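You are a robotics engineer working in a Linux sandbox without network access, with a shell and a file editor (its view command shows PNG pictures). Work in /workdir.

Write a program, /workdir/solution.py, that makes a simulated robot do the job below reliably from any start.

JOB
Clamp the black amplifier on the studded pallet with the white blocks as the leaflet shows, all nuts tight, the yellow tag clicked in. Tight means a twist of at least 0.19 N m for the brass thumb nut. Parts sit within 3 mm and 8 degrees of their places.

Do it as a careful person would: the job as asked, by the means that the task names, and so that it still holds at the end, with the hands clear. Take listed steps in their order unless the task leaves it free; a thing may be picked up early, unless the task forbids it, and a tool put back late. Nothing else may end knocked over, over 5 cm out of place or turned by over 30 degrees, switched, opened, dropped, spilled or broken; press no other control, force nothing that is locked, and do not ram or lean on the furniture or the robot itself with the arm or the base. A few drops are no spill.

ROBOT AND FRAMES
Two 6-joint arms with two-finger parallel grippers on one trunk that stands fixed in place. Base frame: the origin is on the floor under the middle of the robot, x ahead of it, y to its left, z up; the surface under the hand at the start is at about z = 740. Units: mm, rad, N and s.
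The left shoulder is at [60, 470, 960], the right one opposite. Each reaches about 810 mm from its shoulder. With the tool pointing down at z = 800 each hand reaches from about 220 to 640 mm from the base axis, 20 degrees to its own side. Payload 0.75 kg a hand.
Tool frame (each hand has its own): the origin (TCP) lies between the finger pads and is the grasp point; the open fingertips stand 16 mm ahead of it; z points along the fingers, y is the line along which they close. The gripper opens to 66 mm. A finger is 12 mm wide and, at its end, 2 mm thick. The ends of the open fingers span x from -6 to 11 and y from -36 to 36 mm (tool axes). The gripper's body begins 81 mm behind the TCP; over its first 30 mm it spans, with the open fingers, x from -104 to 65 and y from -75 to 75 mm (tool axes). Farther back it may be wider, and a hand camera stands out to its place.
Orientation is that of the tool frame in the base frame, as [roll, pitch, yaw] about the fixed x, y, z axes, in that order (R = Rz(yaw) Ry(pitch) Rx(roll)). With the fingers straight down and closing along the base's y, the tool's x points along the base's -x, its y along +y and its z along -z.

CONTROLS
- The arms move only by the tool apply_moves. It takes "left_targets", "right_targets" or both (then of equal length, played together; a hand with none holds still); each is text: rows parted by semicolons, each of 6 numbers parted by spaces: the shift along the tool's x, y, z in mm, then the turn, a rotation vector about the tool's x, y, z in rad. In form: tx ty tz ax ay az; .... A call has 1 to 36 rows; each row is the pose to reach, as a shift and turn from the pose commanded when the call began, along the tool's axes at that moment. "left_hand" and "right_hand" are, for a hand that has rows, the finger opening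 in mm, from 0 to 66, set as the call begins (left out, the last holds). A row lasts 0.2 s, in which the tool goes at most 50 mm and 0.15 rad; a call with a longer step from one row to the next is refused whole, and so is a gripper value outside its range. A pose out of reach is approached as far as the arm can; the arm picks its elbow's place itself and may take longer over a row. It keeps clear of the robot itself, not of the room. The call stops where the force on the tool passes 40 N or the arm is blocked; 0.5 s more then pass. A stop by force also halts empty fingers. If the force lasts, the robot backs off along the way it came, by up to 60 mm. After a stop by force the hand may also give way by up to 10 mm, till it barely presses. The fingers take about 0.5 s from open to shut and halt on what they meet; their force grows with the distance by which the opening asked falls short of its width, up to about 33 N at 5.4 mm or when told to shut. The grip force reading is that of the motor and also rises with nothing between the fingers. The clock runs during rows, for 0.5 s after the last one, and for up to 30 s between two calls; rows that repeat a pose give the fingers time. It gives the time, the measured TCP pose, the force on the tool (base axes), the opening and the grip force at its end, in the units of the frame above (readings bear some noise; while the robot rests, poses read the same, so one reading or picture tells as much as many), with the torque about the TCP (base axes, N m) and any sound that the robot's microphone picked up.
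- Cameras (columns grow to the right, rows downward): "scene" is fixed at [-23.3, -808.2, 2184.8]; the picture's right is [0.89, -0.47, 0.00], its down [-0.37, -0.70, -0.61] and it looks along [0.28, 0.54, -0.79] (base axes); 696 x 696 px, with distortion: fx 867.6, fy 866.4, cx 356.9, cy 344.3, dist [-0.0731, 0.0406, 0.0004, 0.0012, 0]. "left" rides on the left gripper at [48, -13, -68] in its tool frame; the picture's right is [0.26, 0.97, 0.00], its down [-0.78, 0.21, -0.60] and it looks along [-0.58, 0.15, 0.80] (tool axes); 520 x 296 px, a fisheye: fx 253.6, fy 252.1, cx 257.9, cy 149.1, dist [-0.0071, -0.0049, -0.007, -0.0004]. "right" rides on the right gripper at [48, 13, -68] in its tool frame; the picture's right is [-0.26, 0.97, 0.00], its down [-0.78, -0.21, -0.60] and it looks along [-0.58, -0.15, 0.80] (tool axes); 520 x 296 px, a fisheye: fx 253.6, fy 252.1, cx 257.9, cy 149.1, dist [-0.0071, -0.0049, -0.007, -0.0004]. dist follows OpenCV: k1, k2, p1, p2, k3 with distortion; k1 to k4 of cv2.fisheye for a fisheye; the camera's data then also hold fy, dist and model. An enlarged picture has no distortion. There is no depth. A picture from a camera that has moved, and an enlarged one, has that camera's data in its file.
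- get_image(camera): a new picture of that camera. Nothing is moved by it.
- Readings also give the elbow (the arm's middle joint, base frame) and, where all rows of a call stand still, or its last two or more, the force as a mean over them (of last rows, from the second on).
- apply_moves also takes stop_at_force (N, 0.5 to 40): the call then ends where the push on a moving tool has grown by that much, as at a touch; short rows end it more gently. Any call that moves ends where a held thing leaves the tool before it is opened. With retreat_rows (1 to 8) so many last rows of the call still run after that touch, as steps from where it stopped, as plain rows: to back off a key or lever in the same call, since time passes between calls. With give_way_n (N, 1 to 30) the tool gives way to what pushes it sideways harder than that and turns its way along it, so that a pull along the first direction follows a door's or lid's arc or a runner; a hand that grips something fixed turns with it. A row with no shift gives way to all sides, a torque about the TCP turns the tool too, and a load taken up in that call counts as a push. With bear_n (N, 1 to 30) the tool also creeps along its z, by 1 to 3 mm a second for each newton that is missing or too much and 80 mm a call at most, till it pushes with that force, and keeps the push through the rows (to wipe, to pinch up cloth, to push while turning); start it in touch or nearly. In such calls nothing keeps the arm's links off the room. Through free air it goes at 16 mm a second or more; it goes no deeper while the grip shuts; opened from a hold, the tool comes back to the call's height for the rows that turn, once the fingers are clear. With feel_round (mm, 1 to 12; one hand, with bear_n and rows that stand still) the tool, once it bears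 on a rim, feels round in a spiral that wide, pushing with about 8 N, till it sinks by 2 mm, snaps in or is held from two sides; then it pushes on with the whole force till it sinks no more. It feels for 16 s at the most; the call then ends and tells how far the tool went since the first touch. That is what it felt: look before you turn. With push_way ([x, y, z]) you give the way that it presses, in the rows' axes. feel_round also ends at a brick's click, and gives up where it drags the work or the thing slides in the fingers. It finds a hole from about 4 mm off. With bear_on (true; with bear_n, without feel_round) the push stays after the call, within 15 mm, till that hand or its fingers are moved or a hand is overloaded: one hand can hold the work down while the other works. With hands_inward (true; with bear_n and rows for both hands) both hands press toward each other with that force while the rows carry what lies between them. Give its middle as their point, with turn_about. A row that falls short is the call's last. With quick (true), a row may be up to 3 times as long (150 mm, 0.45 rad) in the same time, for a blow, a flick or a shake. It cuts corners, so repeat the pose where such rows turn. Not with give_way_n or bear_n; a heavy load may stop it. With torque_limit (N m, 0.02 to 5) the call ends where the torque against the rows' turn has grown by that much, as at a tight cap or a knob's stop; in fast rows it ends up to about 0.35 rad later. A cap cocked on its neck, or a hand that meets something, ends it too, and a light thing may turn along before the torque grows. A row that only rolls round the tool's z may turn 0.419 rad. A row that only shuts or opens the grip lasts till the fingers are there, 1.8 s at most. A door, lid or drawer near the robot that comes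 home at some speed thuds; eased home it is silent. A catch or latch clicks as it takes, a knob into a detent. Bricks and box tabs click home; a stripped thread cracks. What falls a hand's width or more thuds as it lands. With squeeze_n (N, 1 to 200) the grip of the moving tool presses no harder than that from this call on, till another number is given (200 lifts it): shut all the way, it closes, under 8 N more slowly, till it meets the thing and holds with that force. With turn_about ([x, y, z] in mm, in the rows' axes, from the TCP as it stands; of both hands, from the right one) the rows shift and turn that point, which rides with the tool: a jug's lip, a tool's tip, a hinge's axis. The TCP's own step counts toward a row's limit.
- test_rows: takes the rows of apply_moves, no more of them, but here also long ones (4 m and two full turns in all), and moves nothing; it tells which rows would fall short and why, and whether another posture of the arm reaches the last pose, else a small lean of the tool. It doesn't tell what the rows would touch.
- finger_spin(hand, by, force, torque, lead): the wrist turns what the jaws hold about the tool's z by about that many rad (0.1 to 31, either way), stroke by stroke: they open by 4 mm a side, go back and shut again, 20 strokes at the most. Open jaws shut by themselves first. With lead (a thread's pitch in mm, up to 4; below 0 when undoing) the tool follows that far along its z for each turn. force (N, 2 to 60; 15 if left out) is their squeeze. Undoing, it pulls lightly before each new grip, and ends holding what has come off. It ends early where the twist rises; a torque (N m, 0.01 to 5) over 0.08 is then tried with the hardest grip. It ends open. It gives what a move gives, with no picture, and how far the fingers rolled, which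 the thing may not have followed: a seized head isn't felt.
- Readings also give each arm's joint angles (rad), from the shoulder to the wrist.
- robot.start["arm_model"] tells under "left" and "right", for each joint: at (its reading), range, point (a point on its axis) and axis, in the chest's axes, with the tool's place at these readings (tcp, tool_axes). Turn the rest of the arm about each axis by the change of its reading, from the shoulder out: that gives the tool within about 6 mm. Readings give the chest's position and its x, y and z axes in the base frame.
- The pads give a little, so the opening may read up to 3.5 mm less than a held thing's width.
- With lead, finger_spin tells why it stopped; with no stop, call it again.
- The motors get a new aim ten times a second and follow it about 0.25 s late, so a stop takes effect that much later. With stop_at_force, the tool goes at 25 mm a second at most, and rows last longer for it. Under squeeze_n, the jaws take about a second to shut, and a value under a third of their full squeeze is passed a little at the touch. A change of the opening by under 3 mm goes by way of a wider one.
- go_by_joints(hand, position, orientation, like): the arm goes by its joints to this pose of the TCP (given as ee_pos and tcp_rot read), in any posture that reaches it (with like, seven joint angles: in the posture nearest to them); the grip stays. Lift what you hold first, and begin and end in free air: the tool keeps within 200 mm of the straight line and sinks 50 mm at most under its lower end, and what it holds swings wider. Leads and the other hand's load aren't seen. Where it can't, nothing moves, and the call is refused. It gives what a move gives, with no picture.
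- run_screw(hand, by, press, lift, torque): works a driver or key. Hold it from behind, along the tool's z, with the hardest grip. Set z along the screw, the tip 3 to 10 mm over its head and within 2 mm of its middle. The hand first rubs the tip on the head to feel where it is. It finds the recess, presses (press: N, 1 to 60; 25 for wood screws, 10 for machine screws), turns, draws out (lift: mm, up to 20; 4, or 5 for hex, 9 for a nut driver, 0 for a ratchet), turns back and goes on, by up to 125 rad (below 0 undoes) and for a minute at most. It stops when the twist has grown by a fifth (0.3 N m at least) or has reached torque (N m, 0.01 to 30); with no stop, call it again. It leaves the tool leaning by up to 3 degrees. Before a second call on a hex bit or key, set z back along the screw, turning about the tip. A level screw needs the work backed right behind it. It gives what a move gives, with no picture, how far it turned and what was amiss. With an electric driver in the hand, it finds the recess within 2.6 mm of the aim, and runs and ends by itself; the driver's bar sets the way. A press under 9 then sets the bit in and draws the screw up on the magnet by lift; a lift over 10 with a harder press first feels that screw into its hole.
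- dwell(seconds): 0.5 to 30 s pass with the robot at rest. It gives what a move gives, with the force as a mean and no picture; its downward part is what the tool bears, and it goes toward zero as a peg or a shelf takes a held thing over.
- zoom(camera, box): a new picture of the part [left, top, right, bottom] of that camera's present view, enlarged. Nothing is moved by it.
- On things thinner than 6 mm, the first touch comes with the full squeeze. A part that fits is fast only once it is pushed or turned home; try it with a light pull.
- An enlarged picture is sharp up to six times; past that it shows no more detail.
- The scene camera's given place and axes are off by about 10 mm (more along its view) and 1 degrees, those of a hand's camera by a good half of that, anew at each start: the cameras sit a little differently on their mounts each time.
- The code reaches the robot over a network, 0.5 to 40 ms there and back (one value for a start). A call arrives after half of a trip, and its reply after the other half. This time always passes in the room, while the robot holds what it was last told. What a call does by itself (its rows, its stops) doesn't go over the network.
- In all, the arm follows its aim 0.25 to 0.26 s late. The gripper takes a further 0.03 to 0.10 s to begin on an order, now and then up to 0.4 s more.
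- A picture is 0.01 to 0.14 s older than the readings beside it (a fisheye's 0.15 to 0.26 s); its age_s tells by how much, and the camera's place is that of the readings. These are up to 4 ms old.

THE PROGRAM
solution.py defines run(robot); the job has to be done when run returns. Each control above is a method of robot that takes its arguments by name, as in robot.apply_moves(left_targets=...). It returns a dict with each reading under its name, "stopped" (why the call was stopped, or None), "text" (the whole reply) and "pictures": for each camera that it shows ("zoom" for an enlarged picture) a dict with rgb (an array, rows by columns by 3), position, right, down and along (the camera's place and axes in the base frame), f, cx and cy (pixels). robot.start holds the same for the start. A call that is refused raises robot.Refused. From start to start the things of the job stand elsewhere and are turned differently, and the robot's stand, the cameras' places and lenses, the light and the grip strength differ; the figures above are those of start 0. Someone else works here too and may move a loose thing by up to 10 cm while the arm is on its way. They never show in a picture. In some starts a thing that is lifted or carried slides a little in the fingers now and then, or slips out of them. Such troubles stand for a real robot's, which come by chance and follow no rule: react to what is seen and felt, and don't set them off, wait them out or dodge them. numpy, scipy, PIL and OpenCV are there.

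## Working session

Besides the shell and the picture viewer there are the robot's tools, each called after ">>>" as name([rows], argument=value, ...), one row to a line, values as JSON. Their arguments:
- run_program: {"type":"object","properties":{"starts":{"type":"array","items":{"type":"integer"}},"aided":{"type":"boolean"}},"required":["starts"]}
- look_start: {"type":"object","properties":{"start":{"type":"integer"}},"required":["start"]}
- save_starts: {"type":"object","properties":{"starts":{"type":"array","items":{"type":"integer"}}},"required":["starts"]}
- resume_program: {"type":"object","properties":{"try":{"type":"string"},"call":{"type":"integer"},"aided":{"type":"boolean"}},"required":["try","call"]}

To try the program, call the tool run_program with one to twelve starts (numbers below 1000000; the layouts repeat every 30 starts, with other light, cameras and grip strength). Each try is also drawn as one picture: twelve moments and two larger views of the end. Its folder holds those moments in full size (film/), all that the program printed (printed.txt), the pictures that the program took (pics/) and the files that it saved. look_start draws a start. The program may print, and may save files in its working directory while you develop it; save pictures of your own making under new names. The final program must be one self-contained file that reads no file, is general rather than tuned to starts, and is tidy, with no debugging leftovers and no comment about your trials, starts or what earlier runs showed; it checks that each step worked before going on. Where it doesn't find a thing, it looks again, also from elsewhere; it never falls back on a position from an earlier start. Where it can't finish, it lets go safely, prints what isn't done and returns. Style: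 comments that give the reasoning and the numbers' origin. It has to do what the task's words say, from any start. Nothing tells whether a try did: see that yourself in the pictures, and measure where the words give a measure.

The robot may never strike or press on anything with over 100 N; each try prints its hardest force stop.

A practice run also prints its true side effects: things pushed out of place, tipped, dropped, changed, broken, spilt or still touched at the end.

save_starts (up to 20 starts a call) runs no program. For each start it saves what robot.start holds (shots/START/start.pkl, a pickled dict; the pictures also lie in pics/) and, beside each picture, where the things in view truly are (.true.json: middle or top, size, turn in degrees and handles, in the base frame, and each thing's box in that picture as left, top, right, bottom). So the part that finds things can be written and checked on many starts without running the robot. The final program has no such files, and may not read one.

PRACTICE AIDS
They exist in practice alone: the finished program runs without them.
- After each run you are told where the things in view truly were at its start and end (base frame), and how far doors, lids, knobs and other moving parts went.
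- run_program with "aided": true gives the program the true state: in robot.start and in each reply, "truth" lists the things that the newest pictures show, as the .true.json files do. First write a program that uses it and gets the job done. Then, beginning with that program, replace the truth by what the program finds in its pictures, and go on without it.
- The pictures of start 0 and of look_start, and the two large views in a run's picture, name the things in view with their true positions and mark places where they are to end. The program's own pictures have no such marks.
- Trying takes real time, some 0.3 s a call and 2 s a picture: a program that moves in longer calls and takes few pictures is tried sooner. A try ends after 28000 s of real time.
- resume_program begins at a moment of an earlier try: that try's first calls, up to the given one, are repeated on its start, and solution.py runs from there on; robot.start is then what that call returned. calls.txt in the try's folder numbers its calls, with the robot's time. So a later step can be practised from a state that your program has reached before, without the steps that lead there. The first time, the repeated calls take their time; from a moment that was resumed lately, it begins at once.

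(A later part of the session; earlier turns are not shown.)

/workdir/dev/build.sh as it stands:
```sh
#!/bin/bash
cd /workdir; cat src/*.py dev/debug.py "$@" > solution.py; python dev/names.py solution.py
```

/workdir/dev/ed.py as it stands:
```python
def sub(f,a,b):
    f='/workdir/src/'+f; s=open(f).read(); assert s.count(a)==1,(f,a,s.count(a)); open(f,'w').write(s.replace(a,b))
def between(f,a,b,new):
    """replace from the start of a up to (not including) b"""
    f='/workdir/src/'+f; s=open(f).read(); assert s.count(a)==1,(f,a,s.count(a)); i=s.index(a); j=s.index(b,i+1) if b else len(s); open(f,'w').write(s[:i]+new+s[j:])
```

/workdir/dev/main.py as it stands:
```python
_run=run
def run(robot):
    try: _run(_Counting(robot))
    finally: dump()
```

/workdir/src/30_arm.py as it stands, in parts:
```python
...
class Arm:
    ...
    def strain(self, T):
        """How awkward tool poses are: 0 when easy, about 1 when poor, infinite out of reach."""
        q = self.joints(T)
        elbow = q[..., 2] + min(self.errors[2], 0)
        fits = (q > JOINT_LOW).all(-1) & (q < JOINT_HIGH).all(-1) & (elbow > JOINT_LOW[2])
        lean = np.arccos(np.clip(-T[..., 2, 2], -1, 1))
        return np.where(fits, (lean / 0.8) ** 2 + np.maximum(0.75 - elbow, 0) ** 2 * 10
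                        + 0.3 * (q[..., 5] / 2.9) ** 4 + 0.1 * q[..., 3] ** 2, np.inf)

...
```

```bash
cd /workdir/dev; cat > /tmp/e.py <<'E'
from ed import *
sub('30_arm.py','''        return np.where(fits, (lean / 0.8) ** 2 + np.maximum(0.75 - elbow, 0) ** 2 * 10
                        + 0.3 * (q[..., 5] / 2.9) ** 4 + 0.1 * q[..., 3] ** 2, np.inf)''','''        stretch = 10 * np.maximum(0.75 - elbow, 0) ** 2 + 100 * np.maximum(q[..., 1] - 1.15, 0) ** 2
        return np.where(fits, (lean / 0.8) ** 2 + stretch + 0.3 * (q[..., 5] / 2.9) ** 4 + 0.1 * q[..., 3] ** 2, np.inf)''')
E
PYTHONPATH=. python /tmp/e.py; ./build.sh dev/main.py; (timeout 560 python mock.py $(seq 0 14) > /tmp/m1.txt &  timeout 560 python mock.py $(seq 15 29) > /tmp/m2.txt; wait); cat /tmp/m1.txt /tmp/m2.txt | cut -c1-260
```

```text
0 26s clock 1519 rL0/0 aL8/8 bR15/15 bR0/0> bL0/0 bR0/0> bL0/0 bR22/22> bR0/0> bL8/8 nR8/8 T nR22/22 T nR30/30 T nL30/30 T tL8/8 []
1 32s clock 1404 D[-30, -10]5 rL0/0 rL15/15 aL0/0 bR0/0 bR0/0> bL0/0 bR0/0 nR0/0 T nR0/0 T nR22/22 T nR22/22 T tL22/22 D[28, 7]5 []
2 15s clock 1339 rL0/0 rL15/15 aL0/0 bR0/0 bR8/8 bR0/0 bR15/15> bL0/0 nR0/0 T nR0/0 T nR15/15 T nR22/22 T tL15/15 []
3 18s clock 1461 rL8/8 rL0/0> rL8/8> rR15/15 aL22/22 bR0/0 bR15/15> bL8/8 nR0/0 T nR0/0 T nR8/8 T nR0/0 T tR15/15 []
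4 14s clock 1459 rL0/0> rR0/0 rL0/0> rR0/0 aL0/0> aR30/30 bR0/0 bR8/8 nR0/0 T nR0/0 T nR0/0 T nR8/8 T tL0/0> tR8/8 []
5 19s clock 1571 D[-20, 10]1 rL0/0 rL15/15 aL8/8 bR15/15 bR0/0> bL8/8 bR0/0> bL8/8 bR0/0> bL8/8 nR15/15 T nL22/22 T nR0/0> nL8/8 T nR8/8> nL8/8 T tL0/0 D[21, -10]1 []
6 19s clock 1585 D[-25, 10]2 D[-20, 0]5 rL0/0 rL22/22> rL0/0 aL0/0 bR8/8 bR22/22 bR0/0> bL15/15 bR0/0> bL15/15 nR0/0 T nR15/15 T nR15/15 T nR45/45> nL15/15 T tL22/22 D[28, -7]5 []
7 16s clock 1434 D[-30, 0]-4 D[-30, 0]0 rL0/0 rL15/15 aL0/0 bR0/0 bR8/8 bR15/15 nR0/0 T nR0/0 T nR8/8 T nL45/45> nL0/0 T tL15/15 D[35, 0]0 D[21, -1]0 []
8 17s clock 1484 D[-30, 0]-4 rL0/0 rL0/0> rR0/0 aL0/0 bR0/0 bR8/8 bR22/22 nR8/8 T nR22/22 T nR38/38> nL0/0 T nR45/45> nR0/0 T tL15/15 D[29, 2]-4 []
9 23s clock 1647 D[-20, 20]-0 rL0/0 rL15/15> rL15/15 aL0/0 bR22/22 bR0/0> bL0/0 bR8/8> bL8/8 bR22/22> bL0/0 nR15/15 T nR0/0> nL8/8 T nR30/30 T nL45/45> nL8/8 T tL22/22 D[21, -19]-0 []
10 26s clock 1726 D[-25, 30]-1 rL0/0 ~rL22/22> rR0/0 aL0/0 bR0/0 bR0/0> bL15/15 bR0/0> bL15/15 bR15/15> bL15/15 !!the white block doesn't go into its place bL22/22> bL0/0 nR8/8 T nR22/22 T nR22/22 T nL38/38> nL8/8 T tL0/0 D[27, -29]-1 []
11 20s clock 1496 D[-38, 0]-5 D[-35, 5]-0 rL0/0 rL15/15 aL0/0 bR0/0 bR8/8 ~bR38/38> bL0/0 nR0/0 T nR8/8 T nR15/15 T nR45/45> nL8/8 T tL15/15 D[41, -3]-1 D[27, -1]-1 []
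12 32s clock 1610 rL0/0 rL45/45> rR0/0> rL0/0 aL0/0 bR8/8 bR22/22 bR15/15> bL8/8 bR45/45> bR0/0> bL15/15 nR0/0 T nR15/15 T nR22/22 T nR0/0> nL8/8 T tL15/15 []
13 55s clock 1571 rL0/0 bR0/0 D[-42, 10]-6 D[-38, 15]-2 D[-25, 0]2 rL0/0 rL15/15 aL0/0 bR0/0 bR15/15 bR22/22> bL0/0 bR8/8 nR0/0 T nR0/0 T nR8/8 T nR15/15 T tL22/22 D[41, -10]3 D[34, -9]3 D[21, -5]3 []
14 25s clock 1566 D[-35, -20]-2 rL0/0 rL0/0> rR0/0 aL38/38> aL15/15 bR0/0 bR30/30> bL8/8 nR0/0 T nR0/0 T nR0/0 T nR45/45> nL15/15 T tL0/0> tR15/15 D[35, 21]-2 []
15 16s clock 1461 D[-35, -5]-4 D[-25, 0]0 rL0/0 rL0/0> rR0/0 aL8/8 bR0/0 bR8/8 nR0/0 T nR0/0 T nR15/15 T nR38/38> nR15/15 T tR22/22 D[35, 3]-0 D[22, 3]-0 []
16 33s clock 1682 rL0/0 bR0/0 nR0/0 D[-45, -7]6 D[-42, -10]2 D[-35, 0]-3 rL0/0 rL15/15 aL0/0 bR0/0 bR8/8 bR8/8> bR8/8 ~bR15/15> bL8/8 nR0/0 T nR0/0 T nR0/0 T nR15/15 T tL15/15 D[47, 7]-3 D[40, 7]-3 D[26, 3]-3 []
17 19s clock 1443 D[-22, -15]-1 D[-10, -10]-1 rL0/0 rL0/0> rR0/0 aL22/22 bR0/0 nR0/0 T nR0/0 T nR0/0 T nR8/8 T tL0/0> tR15/15 D[22, 16]-2 []
18 30s clock 1656 rL0/0 ~rL8/8> rL0/0 aL8/8 bR8/8 bR0/0> bR8/8> bL8/8 bR22/22> bR8/8> bL8/8 bR30/30> bL8/8 nR0/0 T nR15/15 T nR22/22 T nR0/0> nL15/15 T tL0/0 []
19 40s clock 1492 D[-20, -20]1 rL0/0 rR38/38> rR0/0 aL15/15 bR0/0 bR15/15> bL8/8 bR22/22> bR0/0 nR0/0 T nR0/0 T nR8/8 T nR8/8 T tR22/22 D[22, 19]0 []
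20 15s clock 1385 D[-25, -10]-2 rL0/0 rL15/15 aL0/0 bR0/0 bR8/8 bR15/15 bR8/8> bR8/8 nR0/0 T nR0/0 T nR8/8 T nR22/22 T tL15/15 D[25, 11]-3 []
21 24s clock 1546 rL0/0 aL8/8 bR8/8 bR0/0> bL15/15 bR15/15> bL8/8 bR15/15> bL15/15 nR8/8 T nR22/22 T nR8/8> nL8/8 T nL30/30 T tL0/0 []
22 20s clock 1542 bL0/0 D[-45, 0]6 bR0/0 D[-22, -20]4 D[-15, -10]2 rL0/0 rL15/15 aL0/0 bR0/0 bL0/0 bR0/0> bL15/15 nR0/0 T nR0/0 T nR0/0 T nR15/15 T tL22/22 D[33, 12]2 D[27, 9]2 []
23 19s clock 1481 D[-22, -20]-0 D[-15, -10]-1 rL0/0 rL8/8> rR0/0 aL22/22 bR0/0 bR15/15 nR0/0 T nR0/0 T nR15/15 T nL38/38 T tL0/0> tR15/15 D[25, 18]-1 D[14, 12]-1 []
24 26s clock 1411 D[-20, -20]0 rL0/0 rL8/8 aL0/0 bR0/0 bR8/8 bR22/22 nR0/0 T nR0/0 T nR0/0 T nR15/15 T tR38/38> tR0/0 D[22, 21]0 []
25 23s clock 1494 D[-15, 10]1 rL0/0 rL15/15 aL0/0 bR0/0 bR8/8 bR15/15> bR8/8 bR30/30> bL0/0 nR0/0 T nR0/0 T nR30/30 T nR38/38> nR8/8 T tL15/15 D[16, -10]1 []
26 24s clock 1318 rL0/0 rL15/15 aL0/0 bR0/0 bR22/22 nR0/0 T nL22/22 T nR22/22 T nR22/22 T tL15/15 []
27 27s clock 1379 rL0/0 rL8/8> rR15/15 aL22/22 bR0/0 bR8/8 bR0/0 nR0/0 T nR0/0 T nR0/0 T nR15/15 T tL8/8> tR0/0 []
28 46s clock 1542 D[-38, 5]-4 D[-40, 0]2 rL0/0 rL0/0> rR0/0 aL0/0 bR0/0 bR22/22 bR8/8> bL8/8 bR15/15> bR0/0 nR0/0 T nR0/0 T nR8/8 T nR22/22 T tL8/8 D[43, -3]2 D[29, -3]2 []
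29 29s clock 1611 rL0/0 aL0/0 bR0/0> bL8/8 bR8/8> bR0/0> bR8/8 bR15/15> bL8/8 bR15/15> bL8/8 nR8/8 T nL15/15 T nR0/0> nL8/8 T nR0/0> nL8/8 T tL15/15 []
```

```bash
cd /workdir/dev; cat > /tmp/e.py <<'E'
from ed import *
sub('30_arm.py','100 * np.maximum(q[..., 1] - 1.15, 0) ** 2','400 * np.maximum(q[..., 1] - 1.15, 0) ** 2')
E
PYTHONPATH=. python /tmp/e.py; ./build.sh dev/main.py; (timeout 560 python mock.py 10 0 > /tmp/m1.txt &  timeout 560 python mock.py 18 12 > /tmp/m2.txt; wait); cat /tmp/m1.txt /tmp/m2.txt | cut -c1-260
```

```text
10 28s clock 1619 D[-25, 30]-1 rL0/0 ~rL30/30> rR0/0 aL0/0 bR0/0 bR0/0> bL15/15 bR0/0> bL15/15 bR22/22> bL15/15 nR8/8 T nR22/22 T nR22/22 T nL38/38> nL8/8 T tL0/0 D[27, -29]-1 []
0 23s clock 1528 rL0/0 aL8/8 bR15/15 bR0/0> bL0/0 bR0/0> bL0/0 bR22/22> bR0/0> bL8/8 nR8/8 T nR22/22 T nR30/30 T nL30/30 T tL8/8 []
18 42s clock 1656 rL0/0 ~rL8/8> rL0/0 aL8/8 bR8/8 bR0/0> bR8/8> bL8/8 bR22/22> bR8/8> bL8/8 bR30/30> bL8/8 nR0/0 T nR15/15 T nR22/22 T nR0/0> nL15/15 T tL0/0 []
12 32s clock 1701 rL0/0 rL45/45> rR0/0> rL0/0 aL0/0 bR8/8 bR8/8> bR0/0> bL15/15 bR15/15> bL8/8 bR45/45> bR0/0> bL8/8 nR0/0 T nR15/15 T nR22/22 T nR0/0> nL8/8 T tL15/15 []
```

>>> run_program(starts=[120,123,125,127,128,135,137,141,143,147,148,149], aided=true)

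```text
start 120: the program ran to its end; ended at 1587 s after 809 calls; force stops 0; side effects: none; picture: runs/028_start120/film.png
truly, at the start (base frame, mm): studded pallet middle [381.0, 101.0, 762.0], turned -95.0 degrees; blue rest middle [304.0, 427.0, 749.0], turned 52.0 degrees; blue rest middle [297.0, 347.0, 749.0], turned 70.0 degrees; black amplifier middle [532.0, 381.0, 754.0], turned 125.0 degrees; white clamp block middle [338.0, -147.0, 749.0], turned -123.0 degrees; white clamp block middle [570.0, -121.0, 749.0], turned -110.0 degrees; white clamp block middle [400.0, -217.0, 749.0], turned -141.0 degrees; white clamp block middle [595.0, -189.0, 749.0], turned 53.0 degrees; brass thumb nut middle [408.0, -144.0, 754.0], turned -15.0 degrees; brass thumb nut middle [469.0, -143.0, 754.0], turned 78.0 degrees; brass thumb nut middle [572.0, 17.0, 754.0], turned 95.0 degrees; brass thumb nut middle [598.0, -56.0, 754.0], turned -140.0 degrees; yellow code tag middle [585.0, 144.0, 748.0], turned 136.0 degrees
truly, at the end (base frame, mm): studded pallet middle [373.0, 107.0, 762.0], turned -96.0 degrees; blue rest middle [367.0, 46.0, 761.0], turned -97.0 degrees; blue rest middle [382.0, 182.0, 761.0], turned 84.0 degrees; black amplifier middle [375.0, 115.0, 775.0], turned -96.0 degrees; white clamp block middle [422.0, 151.0, 761.0], turned 83.0 degrees; white clamp block middle [413.0, 67.0, 761.0], turned 84.0 degrees; white clamp block middle [326.0, 78.0, 761.0], turned -96.0 degrees; white clamp block middle [336.0, 161.0, 761.0], turned -96.0 degrees; brass thumb nut middle [418.0, 67.0, 784.0], turned -30.0 degrees; brass thumb nut middle [321.0, 78.0, 784.0], turned 30.0 degrees; brass thumb nut middle [428.0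, 150.0, 784.0], turned 66.0 degrees; brass thumb nut middle [330.0, 161.0, 784.0], turned -123.0 degrees; yellow code tag middle [285.0, 15.0, 760.0], turned -49.0 degrees; box of nitrile gloves middle [621.0, -470.0, 1064.0], turned -90.0 degrees
Trouble: the left arm was stopped: stopped in row 1 (left hand): the held thing left the tool; the commanded pose is now the measured one
Done.

start 123: the program ran to its end; ended at 1524 s after 773 calls; force stops 0; side effects: none; picture: runs/028_start123/film.png
truly, at the start (base frame, mm): studded pallet middle [360.0, -116.0, 762.0], turned -90.0 degrees; blue rest middle [309.0, 214.0, 749.0], turned 138.0 degrees; blue rest middle [303.0, 105.0, 749.0], turned -133.0 degrees; black amplifier middle [449.0, 144.0, 754.0], turned -170.0 degrees; white clamp block middle [488.0, -316.0, 749.0], turned 122.0 degrees; white clamp block middle [423.0, -363.0, 749.0], turned -137.0 degrees; white clamp block middle [569.0, -333.0, 749.0], turned 156.0 degrees; white clamp block middle [477.0, -443.0, 749.0], turned 160.0 degrees; brass thumb nut middle [320.0, -353.0, 754.0], turned -149.0 degrees; brass thumb nut middle [269.0, -327.0, 754.0], turned -96.0 degrees; brass thumb nut middle [578.0, -230.0, 754.0], turned 57.0 degrees; brass thumb nut middle [546.0, -134.0, 754.0], turned -128.0 degrees; yellow code tag middle [610.0, -132.0, 748.0], turned 7.0 degrees; box of nitrile gloves middle [621.0, -670.0, 1064.0], turned -90.0 degrees
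truly, at the end (base frame, mm): studded pallet middle [351.0, -130.0, 762.0], turned -88.0 degrees; blue rest middle [353.0, -191.0, 761.0], turned -88.0 degrees; blue rest middle [348.0, -55.0, 761.0], turned 92.0 degrees; black amplifier middle [351.0, -123.0, 775.0], turned -88.0 degrees; white clamp block middle [396.0, -163.0, 761.0], turned 92.0 degrees; white clamp block middle [309.0, -167.0, 761.0], turned -88.0 degrees; white clamp block middle [392.0, -79.0, 761.0], turned 92.0 degrees; white clamp block middle [306.0, -83.0, 761.0], turned -88.0 degrees; brass thumb nut middle [398.0, -80.0, 784.0], turned -153.0 degrees; brass thumb nut middle [303.0, -167.0, 784.0], turned 110.0 degrees; brass thumb nut middle [300.0, -83.0, 784.0], turned 66.0 degrees; brass thumb nut middle [401.0, -164.0, 784.0], turned 169.0 degrees; yellow code tag middle [277.0, -234.0, 760.0], turned 158.0 degrees
Trouble: a amplifier isn't where it was
Done.

start 125: the program ran to its end; ended at 1630 s after 851 calls; force stops 0; side effects: none; picture: runs/028_start125/film.png
truly, at the start (base frame, mm): studded pallet middle [432.0, 91.0, 762.0], turned -88.0 degrees; blue rest middle [669.0, 397.0, 749.0], turned 45.0 degrees; blue rest middle [305.0, 304.0, 749.0], turned -17.0 degrees; black amplifier middle [497.0, 404.0, 754.0], turned -153.0 degrees; white clamp block middle [584.0, -137.0, 749.0], turned -94.0 degrees; white clamp block middle [524.0, -125.0, 749.0], turned 86.0 degrees; white clamp block middle [291.0, -108.0, 749.0], turned 110.0 degrees; white clamp block middle [465.0, -118.0, 749.0], turned 145.0 degrees; brass thumb nut middle [407.0, -243.0, 754.0], turned 148.0 degrees; brass thumb nut middle [463.0, -201.0, 754.0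], turned 16.0 degrees; brass thumb nut middle [626.0, 147.0, 754.0], turned 72.0 degrees; brass thumb nut middle [558.0, -210.0, 754.0], turned -139.0 degrees; yellow code tag middle [557.0, 288.0, 748.0], turned 167.0 degrees
truly, at the end (base frame, mm): studded pallet middle [425.0, 94.0, 762.0], turned -89.0 degrees; blue rest middle [427.0, 33.0, 761.0], turned -89.0 degrees; blue rest middle [424.0, 169.0, 761.0], turned 90.0 degrees; black amplifier middle [426.0, 100.0, 775.0], turned -89.0 degrees; white clamp block middle [382.0, 58.0, 761.0], turned -89.0 degrees; white clamp block middle [470.0, 59.0, 761.0], turned 91.0 degrees; white clamp block middle [469.0, 143.0, 761.0], turned 91.0 degrees; white clamp block middle [381.0, 142.0, 761.0], turned -89.0 degrees; brass thumb nut middle [377.0, 58.0, 784.0], turned 176.0 degrees; brass thumb nut middle [474.0, 144.0, 784.0], turned 40.0 degrees; brass thumb nut middle [475.0, 60.0, 784.0], turned 42.0 degrees; brass thumb nut middle [375.0, 142.0, 784.0], turned -162.0 degrees; yellow code tag middle [349.0, -8.0, 760.0], turned 138.0 degrees; box of nitrile gloves middle [671.0, -470.0, 1064.0], turned -90.0 degrees
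Done.

start 127: the program ran to its end; ended at 1594 s after 840 calls; force stops 0; side effects: none; picture: runs/028_start127/film.png
truly, at the start (base frame, mm): studded pallet middle [447.0, -7.0, 762.0], turned -90.0 degrees; blue rest middle [350.0, 273.0, 749.0], turned 151.0 degrees; blue rest middle [341.0, 181.0, 749.0], turned 77.0 degrees; black amplifier middle [492.0, 242.0, 754.0], turned -77.0 degrees; white clamp block middle [309.0, -255.0, 749.0], turned -146.0 degrees; white clamp block middle [457.0, -267.0, 749.0], turned -8.0 degrees; white clamp block middle [603.0, -203.0, 749.0], turned -42.0 degrees; white clamp block middle [322.0, -329.0, 749.0], turned 0.0 degrees; brass thumb nut middle [620.0, 10.0, 754.0], turned -48.0 degrees; brass thumb nut middle [501.0, -204.0, 754.0], turned -66.0 degrees; brass thumb nut middle [393.0, -188.0, 754.0], turned 164.0 degrees; brass thumb nut middle [559.0, -313.0, 754.0], turned 97.0 degrees; yellow code tag middle [620.0, 241.0, 748.0], turned 86.0 degrees
truly, at the end (base frame, mm): studded pallet middle [421.0, -21.0, 762.0], turned -94.0 degrees; blue rest middle [417.0, -82.0, 761.0], turned -94.0 degrees; blue rest middle [427.0, 54.0, 761.0], turned 85.0 degrees; black amplifier middle [422.0, -14.0, 775.0], turned -94.0 degrees; white clamp block middle [462.0, -59.0, 761.0], turned 86.0 degrees; white clamp block middle [375.0, -53.0, 761.0], turned -94.0 degrees; white clamp block middle [469.0, 25.0, 761.0], turned 86.0 degrees; white clamp block middle [381.0, 32.0, 761.0], turned -94.0 degrees; brass thumb nut middle [474.0, 25.0, 784.0], turned 107.0 degrees; brass thumb nut middle [370.0, -52.0, 784.0], turned -59.0 degrees; brass thumb nut middle [468.0,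 -59.0, 784.0], turned 127.0 degrees; brass thumb nut middle [376.0, 32.0, 784.0], turned 12.0 degrees; yellow code tag middle [337.0, -116.0, 760.0], turned -7.0 degrees
Trouble: a amplifier isn't where it was
Done.

start 128: the program ran to its end; ended at 1548 s after 820 calls; force stops 0; side effects: none; picture: runs/028_start128/film.png
truly, at the start (base frame, mm): studded pallet middle [410.0, -10.0, 762.0], turned -91.0 degrees; blue rest middle [316.0, 194.0, 749.0], turned 147.0 degrees; blue rest middle [328.0, 338.0, 749.0], turned -85.0 degrees; black amplifier middle [493.0, 289.0, 754.0], turned -85.0 degrees; white clamp block middle [414.0, -303.0, 749.0], turned 60.0 degrees; white clamp block middle [551.0, -227.0, 749.0], turned 163.0 degrees; white clamp block middle [326.0, -228.0, 749.0], turned -67.0 degrees; white clamp block middle [479.0, -284.0, 749.0], turned -103.0 degrees; brass thumb nut middle [616.0, -3.0, 754.0], turned 26.0 degrees; brass thumb nut middle [660.0, -167.0, 754.0], turned 149.0 degrees; brass thumb nut middle [668.0, -110.0, 754.0], turned -143.0 degrees; brass thumb nut middle [611.0, -229.0, 754.0], turned 93.0 degrees; yellow code tag middle [604.0, 178.0, 748.0], turned 96.0 degrees; box of nitrile gloves middle [671.0, -570.0, 1064.0], turned -90.0 degrees
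truly, at the end (base frame, mm): studded pallet middle [395.0, -7.0, 762.0], turned -95.0 degrees; blue rest middle [403.0, 68.0, 761.0], turned 85.0 degrees; blue rest middle [390.0, -68.0, 761.0], turned -95.0 degrees; black amplifier middle [397.0, 1.0, 775.0], turned -95.0 degrees; white clamp block middle [444.0, 37.0, 761.0], turned 84.0 degrees; white clamp block middle [436.0, -46.0, 761.0], turned 84.0 degrees; white clamp block middle [349.0, -37.0, 761.0], turned -95.0 degrees; white clamp block middle [356.0, 46.0, 761.0], turned -95.0 degrees; brass thumb nut middle [441.0, -47.0, 784.0], turned 137.0 degrees; brass thumb nut middle [449.0, 37.0, 784.0], turned 150.0 degrees; brass thumb nut middle [351.0, 46.0, 784.0], turned -173.0 degrees; brass thumb nut middle [343.0, -37.0, 784.0], turned 95.0 degrees; yellow code tag middle [308.0, -100.0, 760.0], turned 15.0 degrees
Done.

start 135: the program ran to its end; ended at 1538 s after 711 calls; force stops 0; side effects: none; picture: runs/028_start135/film.png
truly, at the start (base frame, mm): studded pallet middle [430.0, -57.0, 762.0], turned -90.0 degrees; blue rest middle [331.0, 151.0, 749.0], turned -15.0 degrees; blue rest middle [543.0, 223.0, 749.0], turned 150.0 degrees; black amplifier middle [434.0, 215.0, 754.0], turned -106.0 degrees; white clamp block middle [368.0, -364.0, 749.0], turned 176.0 degrees; white clamp block middle [525.0, -250.0, 749.0], turned -42.0 degrees; white clamp block middle [415.0, -294.0, 749.0], turned -110.0 degrees; white clamp block middle [523.0, -353.0, 749.0], turned 133.0 degrees; brass thumb nut middle [608.0, -22.0, 754.0], turned 176.0 degrees; brass thumb nut middle [692.0, -344.0, 754.0], turned -29.0 degrees; brass thumb nut middle [305.0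, -308.0, 754.0], turned 1.0 degrees; brass thumb nut middle [357.0, -245.0, 754.0], turned 63.0 degrees; yellow code tag middle [613.0, -94.0, 748.0], turned 68.0 degrees; box of nitrile gloves middle [671.0, -620.0, 1064.0], turned -90.0 degrees
truly, at the end (base frame, mm): studded pallet middle [355.0, -82.0, 762.0], turned -95.0 degrees; blue rest middle [362.0, -7.0, 761.0], turned 85.0 degrees; blue rest middle [349.0, -143.0, 761.0], turned -95.0 degrees; black amplifier middle [355.0, -74.0, 775.0], turned -95.0 degrees; white clamp block middle [403.0, -37.0, 761.0], turned 84.0 degrees; white clamp block middle [308.0, -112.0, 761.0], turned -95.0 degrees; white clamp block middle [316.0, -29.0, 761.0], turned -95.0 degrees; white clamp block middle [395.0, -120.0, 761.0], turned 85.0 degrees; brass thumb nut middle [608.0, -22.0, 754.0], turned 176.0 degrees; brass thumb nut middle [303.0, -112.0, 785.0], turned 68.0 degrees; brass thumb nut middle [310.0, -29.0, 784.0], turned 6.0 degrees; brass thumb nut middle [401.0, -121.0, 784.0], turned 57.0 degrees; yellow code tag middle [613.0, -94.0, 748.0], turned 68.0 degrees
Trouble: the pallet isn't where it was
Trouble: the pallet isn't where it was
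Trouble: the pallet isn't where it was
Trouble: the pallet isn't where it was
Trouble: the pallet isn't where it was
Trouble: the pallet isn't where it was
Trouble: the pallet isn't where it was
Trouble: the pallet isn't where it was
Trouble: the pallet isn't where it was
Trouble: the pallet isn't where it was
Not done: fitting a thumb nut, fitting a yellow tag, making a thumb nut fast, sliding the pallet back

start 137: the program ran to its end; ended at 1530 s after 812 calls; force stops 0; side effects: none; picture: runs/028_start137/film.png
truly, at the start (base frame, mm): studded pallet middle [429.0, -59.0, 762.0], turned -87.0 degrees; blue rest middle [439.0, 152.0, 749.0], turned 4.0 degrees; blue rest middle [343.0, 161.0, 749.0], turned -3.0 degrees; black amplifier middle [538.0, 269.0, 754.0], turned -9.0 degrees; white clamp block middle [349.0, -271.0, 749.0], turned -89.0 degrees; white clamp block middle [410.0, -323.0, 749.0], turned 108.0 degrees; white clamp block middle [542.0, -306.0, 749.0], turned -135.0 degrees; white clamp block middle [475.0, -269.0, 749.0], turned -98.0 degrees; brass thumb nut middle [618.0, -294.0, 754.0], turned 142.0 degrees; brass thumb nut middle [630.0, -244.0, 754.0], turned 15.0 degrees; brass thumb nut middle [287.0, -357.0, 754.0], turned 172.0 degrees; brass thumb nut middle [482.0, -332.0, 754.0], turned -150.0 degrees; yellow code tag middle [509.0, 127.0, 748.0], turned -21.0 degrees
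truly, at the end (base frame, mm): studded pallet middle [422.0, -62.0, 762.0], turned -91.0 degrees; blue rest middle [423.0, 13.0, 761.0], turned 89.0 degrees; blue rest middle [421.0, -124.0, 761.0], turned -90.0 degrees; black amplifier middle [422.0, -54.0, 775.0], turned -91.0 degrees; white clamp block middle [378.0, -96.0, 761.0], turned -91.0 degrees; white clamp block middle [465.0, -98.0, 761.0], turned 90.0 degrees; white clamp block middle [466.0, -14.0, 761.0], turned 89.0 degrees; white clamp block middle [379.0, -13.0, 761.0], turned -91.0 degrees; brass thumb nut middle [372.0, -97.0, 784.0], turned 156.0 degrees; brass thumb nut middle [472.0, -14.0, 784.0], turned 108.0 degrees; brass thumb nut middle [471.0, -98.0, 784.0], turned 169.0 degrees; brass thumb nut middle [373.0, -13.0, 784.0], turned -125.0 degrees; yellow code tag middle [342.0, -162.0, 760.0], turned 38.0 degrees
Trouble: a blue rest isn't where it was
Done.

start 141: the program ran to its end; ended at 1739 s after 897 calls; force stops 0; side effects: none; picture: runs/028_start141/film.png
truly, at the start (base frame, mm): studded pallet middle [397.0, 93.0, 762.0], turned -90.0 degrees; blue rest middle [376.0, 419.0, 749.0], turned -157.0 degrees; blue rest middle [318.0, 306.0, 749.0], turned -160.0 degrees; black amplifier middle [516.0, 337.0, 754.0], turned 171.0 degrees; white clamp block middle [341.0, -140.0, 749.0], turned -35.0 degrees; white clamp block middle [575.0, -193.0, 749.0], turned -47.0 degrees; white clamp block middle [440.0, -237.0, 749.0], turned 82.0 degrees; white clamp block middle [497.0, -139.0, 749.0], turned 116.0 degrees; brass thumb nut middle [495.0, -223.0, 754.0], turned -101.0 degrees; brass thumb nut middle [595.0, 51.0, 754.0], turned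 29.0 degrees; brass thumb nut middle [603.0, -91.0, 754.0], turned -179.0 degrees; brass thumb nut middle [267.0, -200.0, 754.0], turned 158.0 degrees; yellow code tag middle [405.0, 274.0, 748.0], turned 75.0 degrees; leaflet middle [752.0, 32.0, 873.0], turned -84.0 degrees
truly, at the end (base frame, mm): studded pallet middle [386.0, 104.0, 762.0], turned -91.0 degrees; blue rest middle [385.0, 42.0, 761.0], turned -91.0 degrees; black amplifier middle [387.0, 111.0, 775.0], turned -91.0 degrees; white clamp block middle [342.0, 69.0, 761.0], turned -91.0 degrees; white clamp block middle [344.0, 154.0, 761.0], turned -91.0 degrees; white clamp block middle [430.0, 67.0, 761.0], turned 89.0 degrees; white clamp block middle [431.0, 151.0, 761.0], turned 89.0 degrees; brass thumb nut middle [338.0, 153.0, 784.0], turned -138.0 degrees; brass thumb nut middle [436.0, 151.0, 784.0], turned -52.0 degrees; brass thumb nut middle [435.0, 67.0, 784.0], turned -169.0 degrees; brass thumb nut middle [336.0, 69.0, 784.0], turned 47.0 degrees; yellow code tag middle [306.0, 4.0, 760.0], turned 44.0 degrees; box of nitrile gloves middle [621.0, -470.0, 1064.0], turned -90.0 degrees
Done.

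start 143: the program ran to its end; ended at 1629 s after 853 calls; force stops 0; side effects: none; picture: runs/028_start143/film.png
truly, at the start (base frame, mm): studded pallet middle [435.0, -53.0, 762.0], turned -89.0 degrees; blue rest middle [372.0, 235.0, 749.0], turned -30.0 degrees; blue rest middle [579.0, 155.0, 749.0], turned -155.0 degrees; black amplifier middle [477.0, 223.0, 754.0], turned 99.0 degrees; white clamp block middle [474.0, -285.0, 749.0], turned -128.0 degrees; white clamp block middle [401.0, -315.0, 749.0], turned -120.0 degrees; white clamp block middle [648.0, -264.0, 749.0], turned 123.0 degrees; white clamp block middle [679.0, -351.0, 749.0], turned -119.0 degrees; brass thumb nut middle [456.0, -363.0, 754.0], turned 135.0 degrees; brass thumb nut middle [557.0, -332.0, 754.0], turned -26.0 degrees; brass thumb nut middle [623.0, 30.0, 754.0], turned 66.0 degrees; brass thumb nut middle [645.0, -196.0, 754.0], turned -68.0 degrees; yellow code tag middle [333.0, 157.0, 748.0], turned -84.0 degrees
truly, at the end (base frame, mm): studded pallet middle [414.0, -38.0, 762.0], turned -92.0 degrees; blue rest middle [416.0, 36.0, 761.0], turned 89.0 degrees; blue rest middle [412.0, -99.0, 761.0], turned -92.0 degrees; black amplifier middle [414.0, -32.0, 775.0], turned -92.0 degrees; white clamp block middle [456.0, -75.0, 761.0], turned 88.0 degrees; white clamp block middle [369.0, -71.0, 761.0], turned -92.0 degrees; white clamp block middle [459.0, 10.0, 761.0], turned 88.0 degrees; white clamp block middle [372.0, 13.0, 761.0], turned -92.0 degrees; brass thumb nut middle [366.0, 12.0, 784.0], turned 112.0 degrees; brass thumb nut middle [364.0, -72.0, 784.0], turned -17.0 degrees; brass thumb nut middle [465.0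, 9.0, 784.0], turned 149.0 degrees; brass thumb nut middle [462.0, -75.0, 784.0], turned -75.0 degrees; yellow code tag middle [333.0, -137.0, 760.0], turned -174.0 degrees
Done.

start 147: the program ran to its end; ended at 1499 s after 773 calls; force stops 0; side effects: none; picture: runs/028_start147/film.png
truly, at the start (base frame, mm): studded pallet middle [385.0, -97.0, 762.0], turned -89.0 degrees; blue rest middle [287.0, 208.0, 749.0], turned 34.0 degrees; blue rest middle [368.0, 194.0, 749.0], turned -17.0 degrees; black amplifier middle [463.0, 172.0, 754.0], turned -92.0 degrees; white clamp block middle [337.0, -295.0, 749.0], turned -62.0 degrees; white clamp block middle [322.0, -434.0, 749.0], turned 66.0 degrees; white clamp block middle [594.0, -189.0, 749.0], turned 179.0 degrees; white clamp block middle [587.0, -332.0, 749.0], turned -131.0 degrees; brass thumb nut middle [314.0, -365.0, 754.0], turned 165.0 degrees; brass thumb nut middle [517.0, -342.0, 754.0], turned -139.0 degrees; brass thumb nut middle [526.0, -280.0, 754.0], turned -14.0 degrees; brass thumb nut middle [590.0, -137.0, 754.0], turned 154.0 degrees; yellow code tag middle [599.0, 192.0, 748.0], turned 161.0 degrees; leaflet middle [763.0, -156.0, 873.0], turned -89.0 degrees
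truly, at the end (base frame, mm): studded pallet middle [375.0, -110.0, 762.0], turned -89.0 degrees; blue rest middle [376.0, -171.0, 761.0], turned -89.0 degrees; blue rest middle [374.0, -35.0, 761.0], turned 91.0 degrees; black amplifier middle [375.0, -102.0, 775.0], turned -89.0 degrees; white clamp block middle [332.0, -145.0, 761.0], turned -89.0 degrees; white clamp block middle [331.0, -61.0, 761.0], turned -88.0 degrees; white clamp block middle [418.0, -61.0, 761.0], turned 91.0 degrees; white clamp block middle [419.0, -145.0, 761.0], turned 90.0 degrees; brass thumb nut middle [325.0, -61.0, 784.0], turned 156.0 degrees; brass thumb nut middle [423.0, -60.0, 784.0], turned -127.0 degrees; brass thumb nut middle [424.0, -144.0, 784.0], turned -5.0 degrees; brass thumb nut middle [326.0, -145.0, 784.0], turned 147.0 degrees; yellow code tag middle [298.0, -212.0, 760.0], turned -109.0 degrees
Done.

start 148: the program ran to its end; ended at 1620 s after 839 calls; force stops 0; side effects: none; picture: runs/028_start148/film.png
truly, at the start (base frame, mm): studded pallet middle [454.0, -6.0, 762.0], turned -102.0 degrees; blue rest middle [381.0, 310.0, 749.0], turned 39.0 degrees; blue rest middle [289.0, 224.0, 749.0], turned -52.0 degrees; black amplifier middle [511.0, 277.0, 754.0], turned -109.0 degrees; white clamp block middle [268.0, -223.0, 749.0], turned -58.0 degrees; white clamp block middle [526.0, -236.0, 749.0], turned -99.0 degrees; white clamp block middle [358.0, -227.0, 749.0], turned -49.0 degrees; white clamp block middle [453.0, -272.0, 749.0], turned 179.0 degrees; brass thumb nut middle [282.0, -293.0, 754.0], turned -15.0 degrees; brass thumb nut middle [452.0, -345.0, 754.0], turned -139.0 degrees; brass thumb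 nut middle [470.0, -218.0, 754.0], turned 102.0 degrees; brass thumb nut middle [291.0, -348.0, 754.0], turned -99.0 degrees; yellow code tag middle [367.0, 228.0, 748.0], turned 76.0 degrees
truly, at the end (base frame, mm): studded pallet middle [430.0, 10.0, 762.0], turned -97.0 degrees; blue rest middle [440.0, 85.0, 761.0], turned 83.0 degrees; blue rest middle [422.0, -51.0, 761.0], turned -97.0 degrees; black amplifier middle [431.0, 18.0, 775.0], turned -97.0 degrees; white clamp block middle [480.0, 53.0, 761.0], turned 82.0 degrees; white clamp block middle [393.0, 65.0, 761.0], turned -97.0 degrees; white clamp block middle [382.0, -19.0, 761.0], turned -97.0 degrees; white clamp block middle [469.0, -29.0, 761.0], turned 83.0 degrees; brass thumb nut middle [387.0, 65.0, 784.0], turned -162.0 degrees; brass thumb nut middle [485.0, 53.0, 784.0], turned -27.0 degrees; brass thumb nut middle [377.0, -18.0, 784.0], turned 108.0 degrees; brass thumb nut middle [475.0, -31.0, 784.0], turned -98.0 degrees; yellow code tag middle [340.0, -80.0, 760.0], turned 88.0 degrees; box of nitrile gloves middle [621.0, -570.0, 1064.0], turned -90.0 degrees
Done.

start 149: the program ran to its end; ended at 1702 s after 857 calls; force stops 0; side effects: none; picture: runs/028_start149/film.png
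truly, at the start (base frame, mm): studded pallet middle [382.0, 101.0, 762.0], turned -90.0 degrees; blue rest middle [314.0, 427.0, 749.0], turned 114.0 degrees; blue rest middle [298.0, 327.0, 749.0], turned -87.0 degrees; black amplifier middle [460.0, 375.0, 754.0], turned -90.0 degrees; white clamp block middle [287.0, -163.0, 749.0], turned -177.0 degrees; white clamp block middle [561.0, -86.0, 749.0], turned -130.0 degrees; white clamp block middle [564.0, -162.0, 749.0], turned -34.0 degrees; white clamp block middle [484.0, -224.0, 749.0], turned 0.0 degrees; brass thumb nut middle [425.0, -133.0, 754.0], turned -174.0 degrees; brass thumb nut middle [277.0, -218.0, 754.0], turned 99.0 degrees; brass thumb nut middle [493.0, -99.0, 754.0], turned 117.0 degrees; brass thumb nut middle [567.0, 86.0, 754.0], turned -148.0 degrees; yellow code tag middle [668.0, 332.0, 748.0], turned 135.0 degrees
truly, at the end (base frame, mm): studded pallet middle [375.0, 115.0, 762.0], turned -92.0 degrees; blue rest middle [378.0, 190.0, 761.0], turned 88.0 degrees; blue rest middle [373.0, 54.0, 761.0], turned -93.0 degrees; black amplifier middle [375.0, 122.0, 775.0], turned -92.0 degrees; white clamp block middle [334.0, 165.0, 761.0], turned -92.0 degrees; white clamp block middle [417.0, 79.0, 761.0], turned 88.0 degrees; white clamp block middle [420.0, 162.0, 761.0], turned 87.0 degrees; white clamp block middle [330.0, 81.0, 761.0], turned -92.0 degrees; brass thumb nut middle [324.0, 82.0, 784.0], turned 171.0 degrees; brass thumb nut middle [328.0, 166.0, 784.0], turned -9.0 degrees; brass thumb nut middle [423.0, 78.0, 784.0], turned 114.0 degrees; brass thumb nut middle [426.0, 162.0, 784.0], turned 172.0 degrees; yellow code tag middle [293.0, 17.0, 760.0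], turned 89.0 degrees; box of nitrile gloves middle [621.0, -470.0, 1064.0], turned -90.0 degrees
Trouble: a blue rest isn't where it was
Trouble: the tag hasn't clicked in
Done.
```

```bash
cd /workdir/dev; python an2.py 028_start135 14 40; python an2.py 028_start149 | tail -7;  for s in 120 123 125 127 128 137 141 143 147 148; do python an2.py 028_start$s | grep -a "tag.*FIT"; done; cat an.py
```

```text
028_start135 
#14 t=819 c381 p91 
#15 t=833 c385 p92  <nut 0.89 [0.2, -0.3, 0.0]> s20.4 <nut 0.94 [0.3, -0.4, 0.3]> s19.5 <nut 0.91 [0.4, -0.5, 0.3]> s18.7
  !! the pallet isn't where it was
#16 t=903 c419 p96 
#17 t=917 c423 p97  <nut 0.92 [0.3, -0.0, -0.1]> s18.6!-1.7 <nut 0.92 [-0.4, 0.1, 1.0]> W3:0.40 s18.6
#18 t=960 c449 p99 nut r [356, -244]>[404, -112] ln0   <load 0.9 [0, 0, -1, -1, 2, 0]> entry=1.5(-0.4,0.5) home=-0.2(-0.6,0.3) FIT[-0.3, -0.3, -0.2]0d 0.92
#19 t=991 c469 p103  <nut 0.82 [0.5, -0.3, -0.2]> s23.7 <nut 0.82 [0.6, -0.2, 0.7]> s22.8 <nut 0.8 [0.6, 0.0, 0.7]> s22.0 <nut 0.86 [0.7, -0.4, 0.8]> s21.2 <nut 0.87 [0.5, -0.1, 0.8]> s20.4 <nut 0.89 [0.6, -0.2, 0.7]> s19.5 <nut 0.76 [0.6, -0.3, 0.4]> s18.7 <nut 0.87 [0.6, -0.2, 0.6]> s18.6!-1.6 <nut 0.9 [-0.4, -0.2, -0.2]> W2:0.38 s18.6w21.7
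#20 t=1129 c543 p112 nut r [692, -342]>[302, -108] ln15   route(-6) <load 0.96 [-1, 0, 2, 0, -1, 0]> entry=2.7(-0.1,-1.1) home=1.1(0.1,-1.2) FIT[-0.4, -0.1, 1.7]1d 0.88
#21 t=1167 c566 p116  <nut 0.91 [0.2, -0.3, -0.1]> s23.7
  !! the pallet isn't where it was
#22 t=1200 c581 p118 
#23 t=1214 c585 p119  <nut 0.92 [0.1, -0.4, -0.1]> s22.8
  !! the pallet isn't where it was
#24 t=1256 c604 p121 
#25 t=1270 c608 p122  <nut 0.91 [0.2, -0.3, -0.1]> s22.0
  !! the pallet isn't where it was
#26 t=1310 c624 p124 
#27 t=1324 c628 p125  <nut 0.9 [0.2, -0.4, 0.0]> s21.2
  !! the pallet isn't where it was
#28 t=1364 c644 p127 
#29 t=1378 c648 p128  <nut 0.92 [0.2, -0.3, -0.1]> s20.4
  !! the pallet isn't where it was
#30 t=1419 c666 p130 
#31 t=1433 c670 p131  <nut 0.93 [0.2, -0.4, 0.0]> s19.5
  !! the pallet isn't where it was
#32 t=1473 c687 p133 
#33 t=1487 c691 p134  <nut 0.91 [0.2, -0.3, -0.1]> s18.7
  !! the pallet isn't where it was
#21 t=1447 c705 p140  <nut 0.9 [0.3, -0.1, -0.3]> s23.7 <nut 0.86 [0.7, 0.2, -0.2]> s22.8 <nut 0.93 [0.8, 0.3, -0.2]> s22.0 <nut 0.92 [0.4, 0.1, -0.4]> s21.2 <nut 0.87 [0.5, 0.2, -0.2]> s20.4 <nut 0.93 [0.5, 0.1, -0.4]> s19.5 <nut 0.89 [0.7, 0.2, -0.2]> s18.7 <nut 0.91 [0.6, 0.2, -0.4]> s18.6!-1.6 <nut 0.89 [0.2, -0.5, 0.6]> W2:0.41 s18.6w21.9
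#22 t=1589 c783 p149 tag l [672, 337]>[304, 19] ln15   <load 0.94 [1, -1, -2, 0, 0, 0]> entry=1.8(-1.0,0.7) <click 6 False [0.0, -2.1, -1.7]> <click 10 False [0.7, -3.3, -2.2]> <click 15 False [1.6, -5.0, -1.8]> <click 20 False [2.2, -6.3, -2.1]> FIT[0.6, -0.2, 0.3]1d 0.90
#23 t=1644 c819 p153 
  !! the tag hasn't clicked in
#24 t=1650 c823 p153 tag l [305, 20]>[305, 20] ln0   <load 0.92 [-1, 0, 0, 0, 1, 0]> entry=0.9(-0.8,0.1) <click 6 False [-0.7, -1.3, -0.0]> {heard: snap} <click 10 True [-0.5, -1.9, 0.5]> FIT[0.1, -0.1, -0.6]1d 0.89
#25 t=1696 c856 p157 
#26 t=1696 c856 p157 
#20 t=1528 c776 p142 tag l [586, 144]>[286, 15] ln8   <load 0.88 [0, -1, 0, -1, -1, 0]> entry=3.1(-0.0,0.0) {heard: snap} <click 6 True [-0.4, 1.4, 0.0]> FIT[-0.2, 0.1, -0.5]1d 0.90
#20 t=1466 c741 p144 tag r [605, -137]>[268, -235] ln15   <load 0.78 [-1, -1, -2, -2, 2, 0]> entry=-1.2(-0.7,-0.2) {heard: snap} FIT[0.0, -0.2, 0.2]0d 0.95
#21 t=1557 c807 p149 tag l [560, 282]>[323, 11] ln0   <load 0.84 [0, 0, -1, 0, 0, 0]> entry=3.5(-0.3,0.6) {heard: snap} <click 6 True [-1.0, -0.2, -0.9]> FIT[0.1, 0.1, -0.2]0d 0.92
#21 t=1492 c777 p143 tag l [626, 252]>[299, -103] ln15   <load 0.93 [3, -1, 0, 0, 0, 0]> entry=5.2(-2.1,2.3) pressed=1.8(0.4,0.6) {heard: snap} <click 6 True [0.8, -0.3, -1.4]> FIT[-0.1, -0.2, -0.5]1d 0.93
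#19 t=1464 c776 p143 tag l [613, 175]>[285, -123] ln22   <load 0.96 [1, 0, 1, 0, 0, 0]> entry=6.4(-2.3,0.4) pressed=4.7(-0.0,-0.0) {[-0.7, -0.1, -5.0]} {heard: snap} felt=-0.7(1.2,0.2) FIT[0.2, -0.2, -0.3]1d 0.91
#21 t=1427 c749 p143 tag r [278, 72]>[296, -214] ln0   <load 0.94 [0, -2, 1, 0, 1, 0]> entry=-0.7(-0.3,0.1) {heard: snap} <click 6 True [0.9, 0.7, -0.3]> FIT[0.1, -0.1, -0.3]1d 0.88
#23 t=1685 c864 p162 tag l [409, 274]>[310, 2] ln0   <load 0.9 [1, -1, 0, 0, 0, 0]> entry=2.7(-0.3,-0.1) {heard: snap} <click 6 True [0.2, -1.9, 0.9]> FIT[0.1, -0.2, -0.5]1d 0.89
#21 t=1534 c801 p150 tag l [325, 162]>[291, -127] ln22   <load 0.96 [1, 1, 1, 0, 0, 0]> entry=0.9(0.2,0.3) {heard: snap} FIT[0.2, -0.1, -0.5]1d 0.88
#18 t=1429 c737 p140 tag r [260, 80]>[299, -212] ln0   <load 0.83 [-2, -1, -1, 0, 1, 0]> entry=-0.6(0.0,-0.1) {heard: snap} <click 6 True [1.2, 1.0, 0.7]> FIT[0.2, -0.2, -0.0]1d 0.95
#19 t=1509 c775 p146 tag l [358, 229]>[285, -87] ln8   <load 0.93 [1, 0, 0, 0, 0, 0]> entry=3.9(-0.2,0.6) {heard: snap} <click 6 True [1.1, -0.7, -0.7]> FIT[0.0, -0.1, -0.3]1d 0.88
from lib import *
import sys
def getlog(r):
    d=sorted(glob.glob(f'/workdir/runs/*{r}'))[-1]; return pickle.load(open(d+'/log.pkl','rb')),d
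def f1(v): return np.round(np.asarray(v,float),1).tolist()
def st6(v): return f1(np.asarray(v)/[1,1,1,DEG,DEG,DEG])
def report(r,frm=0,to=10**9,fits=True):
    L,d=getlog(r); nl=-1; step=-1; line=''
    for l in L:
        k=l[0]
        if k=='look': nl+=1
        if k=='step': step+=1
        if not frm<=step<=to and k not in('cal',): continue
        if k=='cal': print('cal',f1(l[1][24:27]),round(l[2]),l[3])
        elif k=='step': line+=f"\n#{step} t={max(l[1],l[2]):.0f} call {l[3]['ncall']} parts {len(l[3]['parts'])} "
        elif k=='move': line+=f"{l[1]} {l[2]} {f1(l[3][:2,3])}->{f1(l[5][:2,3])} lean {180-tilt_of(l[3]@l[4])/DEG:.0f} {'last' if l[6] else 'wait'} "
        elif k=='look' and fits: line+=f" [{nl}]"
        elif k=='fit' and fits: line+=f" {(l[1] or ['pal'])[0].split()[-1][:3]}{l[3]/max(l[4],1):.2f}"
        elif k=='route' and (l[2]<0 or l[3]>3): line+=f" route({l[2]:.0f},{l[3]})"
        elif k=='lower': line+=f"\n     {l[2]} h={l[3]:.1f} {st6(l[4])}"
        elif k=='fitted': line+=f"\n     fitted {st6(l[2])} {l[3]:.2f}"
        elif k=='stroke': line+=f"\n     stroke h={l[1]:.1f} {l[2]} M={l[3]} q={l[4]:.2f} w={l[5]} {str(l[6] or '')[:30]}"
        elif k=='wrench': line+=f" ({l[1]},{l[2]*1000:.0f},{l[3]:.3f})"
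        elif k=='forget': line+=f" FORGET {l[1]}"
        elif k=='trouble': line+=f"\n  !! {l[1]}"
        elif k=='note': line+=" <"+" ".join(str(x) for x in l[1:])+">"
        elif k=='play':
            t=[x for x in l[5]['text'].split('\n') if not x.startswith(('left_','right_','chest','clock')) and 'joints allow' not in x]
            if t and not (l[4].keys()&{'torque_limit'}): line+=' {'+' | '.join(t)[:200]+'}'
    print(line)
SHP={k.name:k.shape for k in STEPS}
def looks(r):
    L,d=getlog(r); out=[]; R=type('R',(),{'start':pickle.load(open('/workdir/shots/2/start.pkl','rb'))})
    for l in L:
        if l[0]=='look': out.append([l,[]])
        if l[0]=='fit': out[-1][1].append(l)
    def get(i):
        l,f=out[i]; A=Arm(R,l[1],[]); A.q,A.errors,A.opening=l[2:5]; p=Picture(l[5],l[6]); p.pose=A.tool()@A.eye(); Fingers(A.opening).mask(p,A.eye()); p.arm=A; p.fits=f; p.truth=l[7]; return p
    return get
def over(p,scale=1.5,all=False):
    best={}
    for i,f in enumerate(p.fits):
        k=(f[1] or ['pal'])[0]; key=i if all else (k,*(f[5][:3,3]//25))
        if key not in best or f[3]/max(f[4],1)>best[key][0]: best[key]=(f[3]/max(f[4],1),SHP.get(k,PALLET),f[2])
    return draw(p,[b[1:] for b in best.values()],scale)
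if __name__=='__main__':
    a=sys.argv
    if a[1]=='pic':
        g=looks(a[2]); grid([over(g(int(i)),1.5 if g(int(i)).lens else .85) for i in a[3:]],2 if len(a)<8 else 3)
    else: report(a[1],*[int(x) for x in a[2:]])
```

```bash
cd /workdir/dev; python an.py 028_start135 13 15 | cut -c1-300;python an.py 028_start135 21 23 | cut -c1-300; python an.py pic 028_start135 116 117 118 95
```

```text
cal [429.1, -49.0, 751.9] 52 22

#13 t=780 call 363 parts 12  [89] pal0.67 nut0.89 <nut 0.89 [0.2, -0.1, 0.1]>
     stroke h=21.2 False M=0.05 q=2.59 w=23.7  [90] pal0.60 pal0.60
  !! the pallet isn't where it was
#14 t=819 call 381 parts 12  [91]
#15 t=833 call 385 parts 12  [92] pal0.68 nut0.89 <nut 0.89 [0.2, -0.3, 0.0]>
     stroke h=20.4 False M=0.11 q=2.59 w=23.6  [93] pal0.62 nut0.94 <nut 0.94 [0.3, -0.4, 0.3]>
     stroke h=19.5 False M=0.08 q=2.59 w=23.4  [94] pal0.61 pal0.62 nut0.91 <nut 0.91 [0.4, -0.5, 0.3]>
     stroke h=18.7 False M=0.14 q=2.58 w=23.5  [95] pal0.60 pal0.60
  !! the pallet isn't where it was
cal [429.1, -49.0, 751.9] 52 22

#21 t=1167 call 566 parts 12  [116] pal0.63 nut0.91 <nut 0.91 [0.2, -0.3, -0.1]>
     stroke h=23.7 False M=0.08 q=2.58 w=23.4  [117] pal0.61 pal0.61
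  !! the pallet isn't where it was
#22 t=1200 call 581 parts 12  [118]
#23 t=1214 call 585 parts 12  [119] pal0.63 nut0.92 <nut 0.92 [0.1, -0.4, -0.1]>
     stroke h=22.8 False M=0.11 q=2.59 w=23.4  [120] pal0.61 pal0.61
  !! the pallet isn't where it was
```

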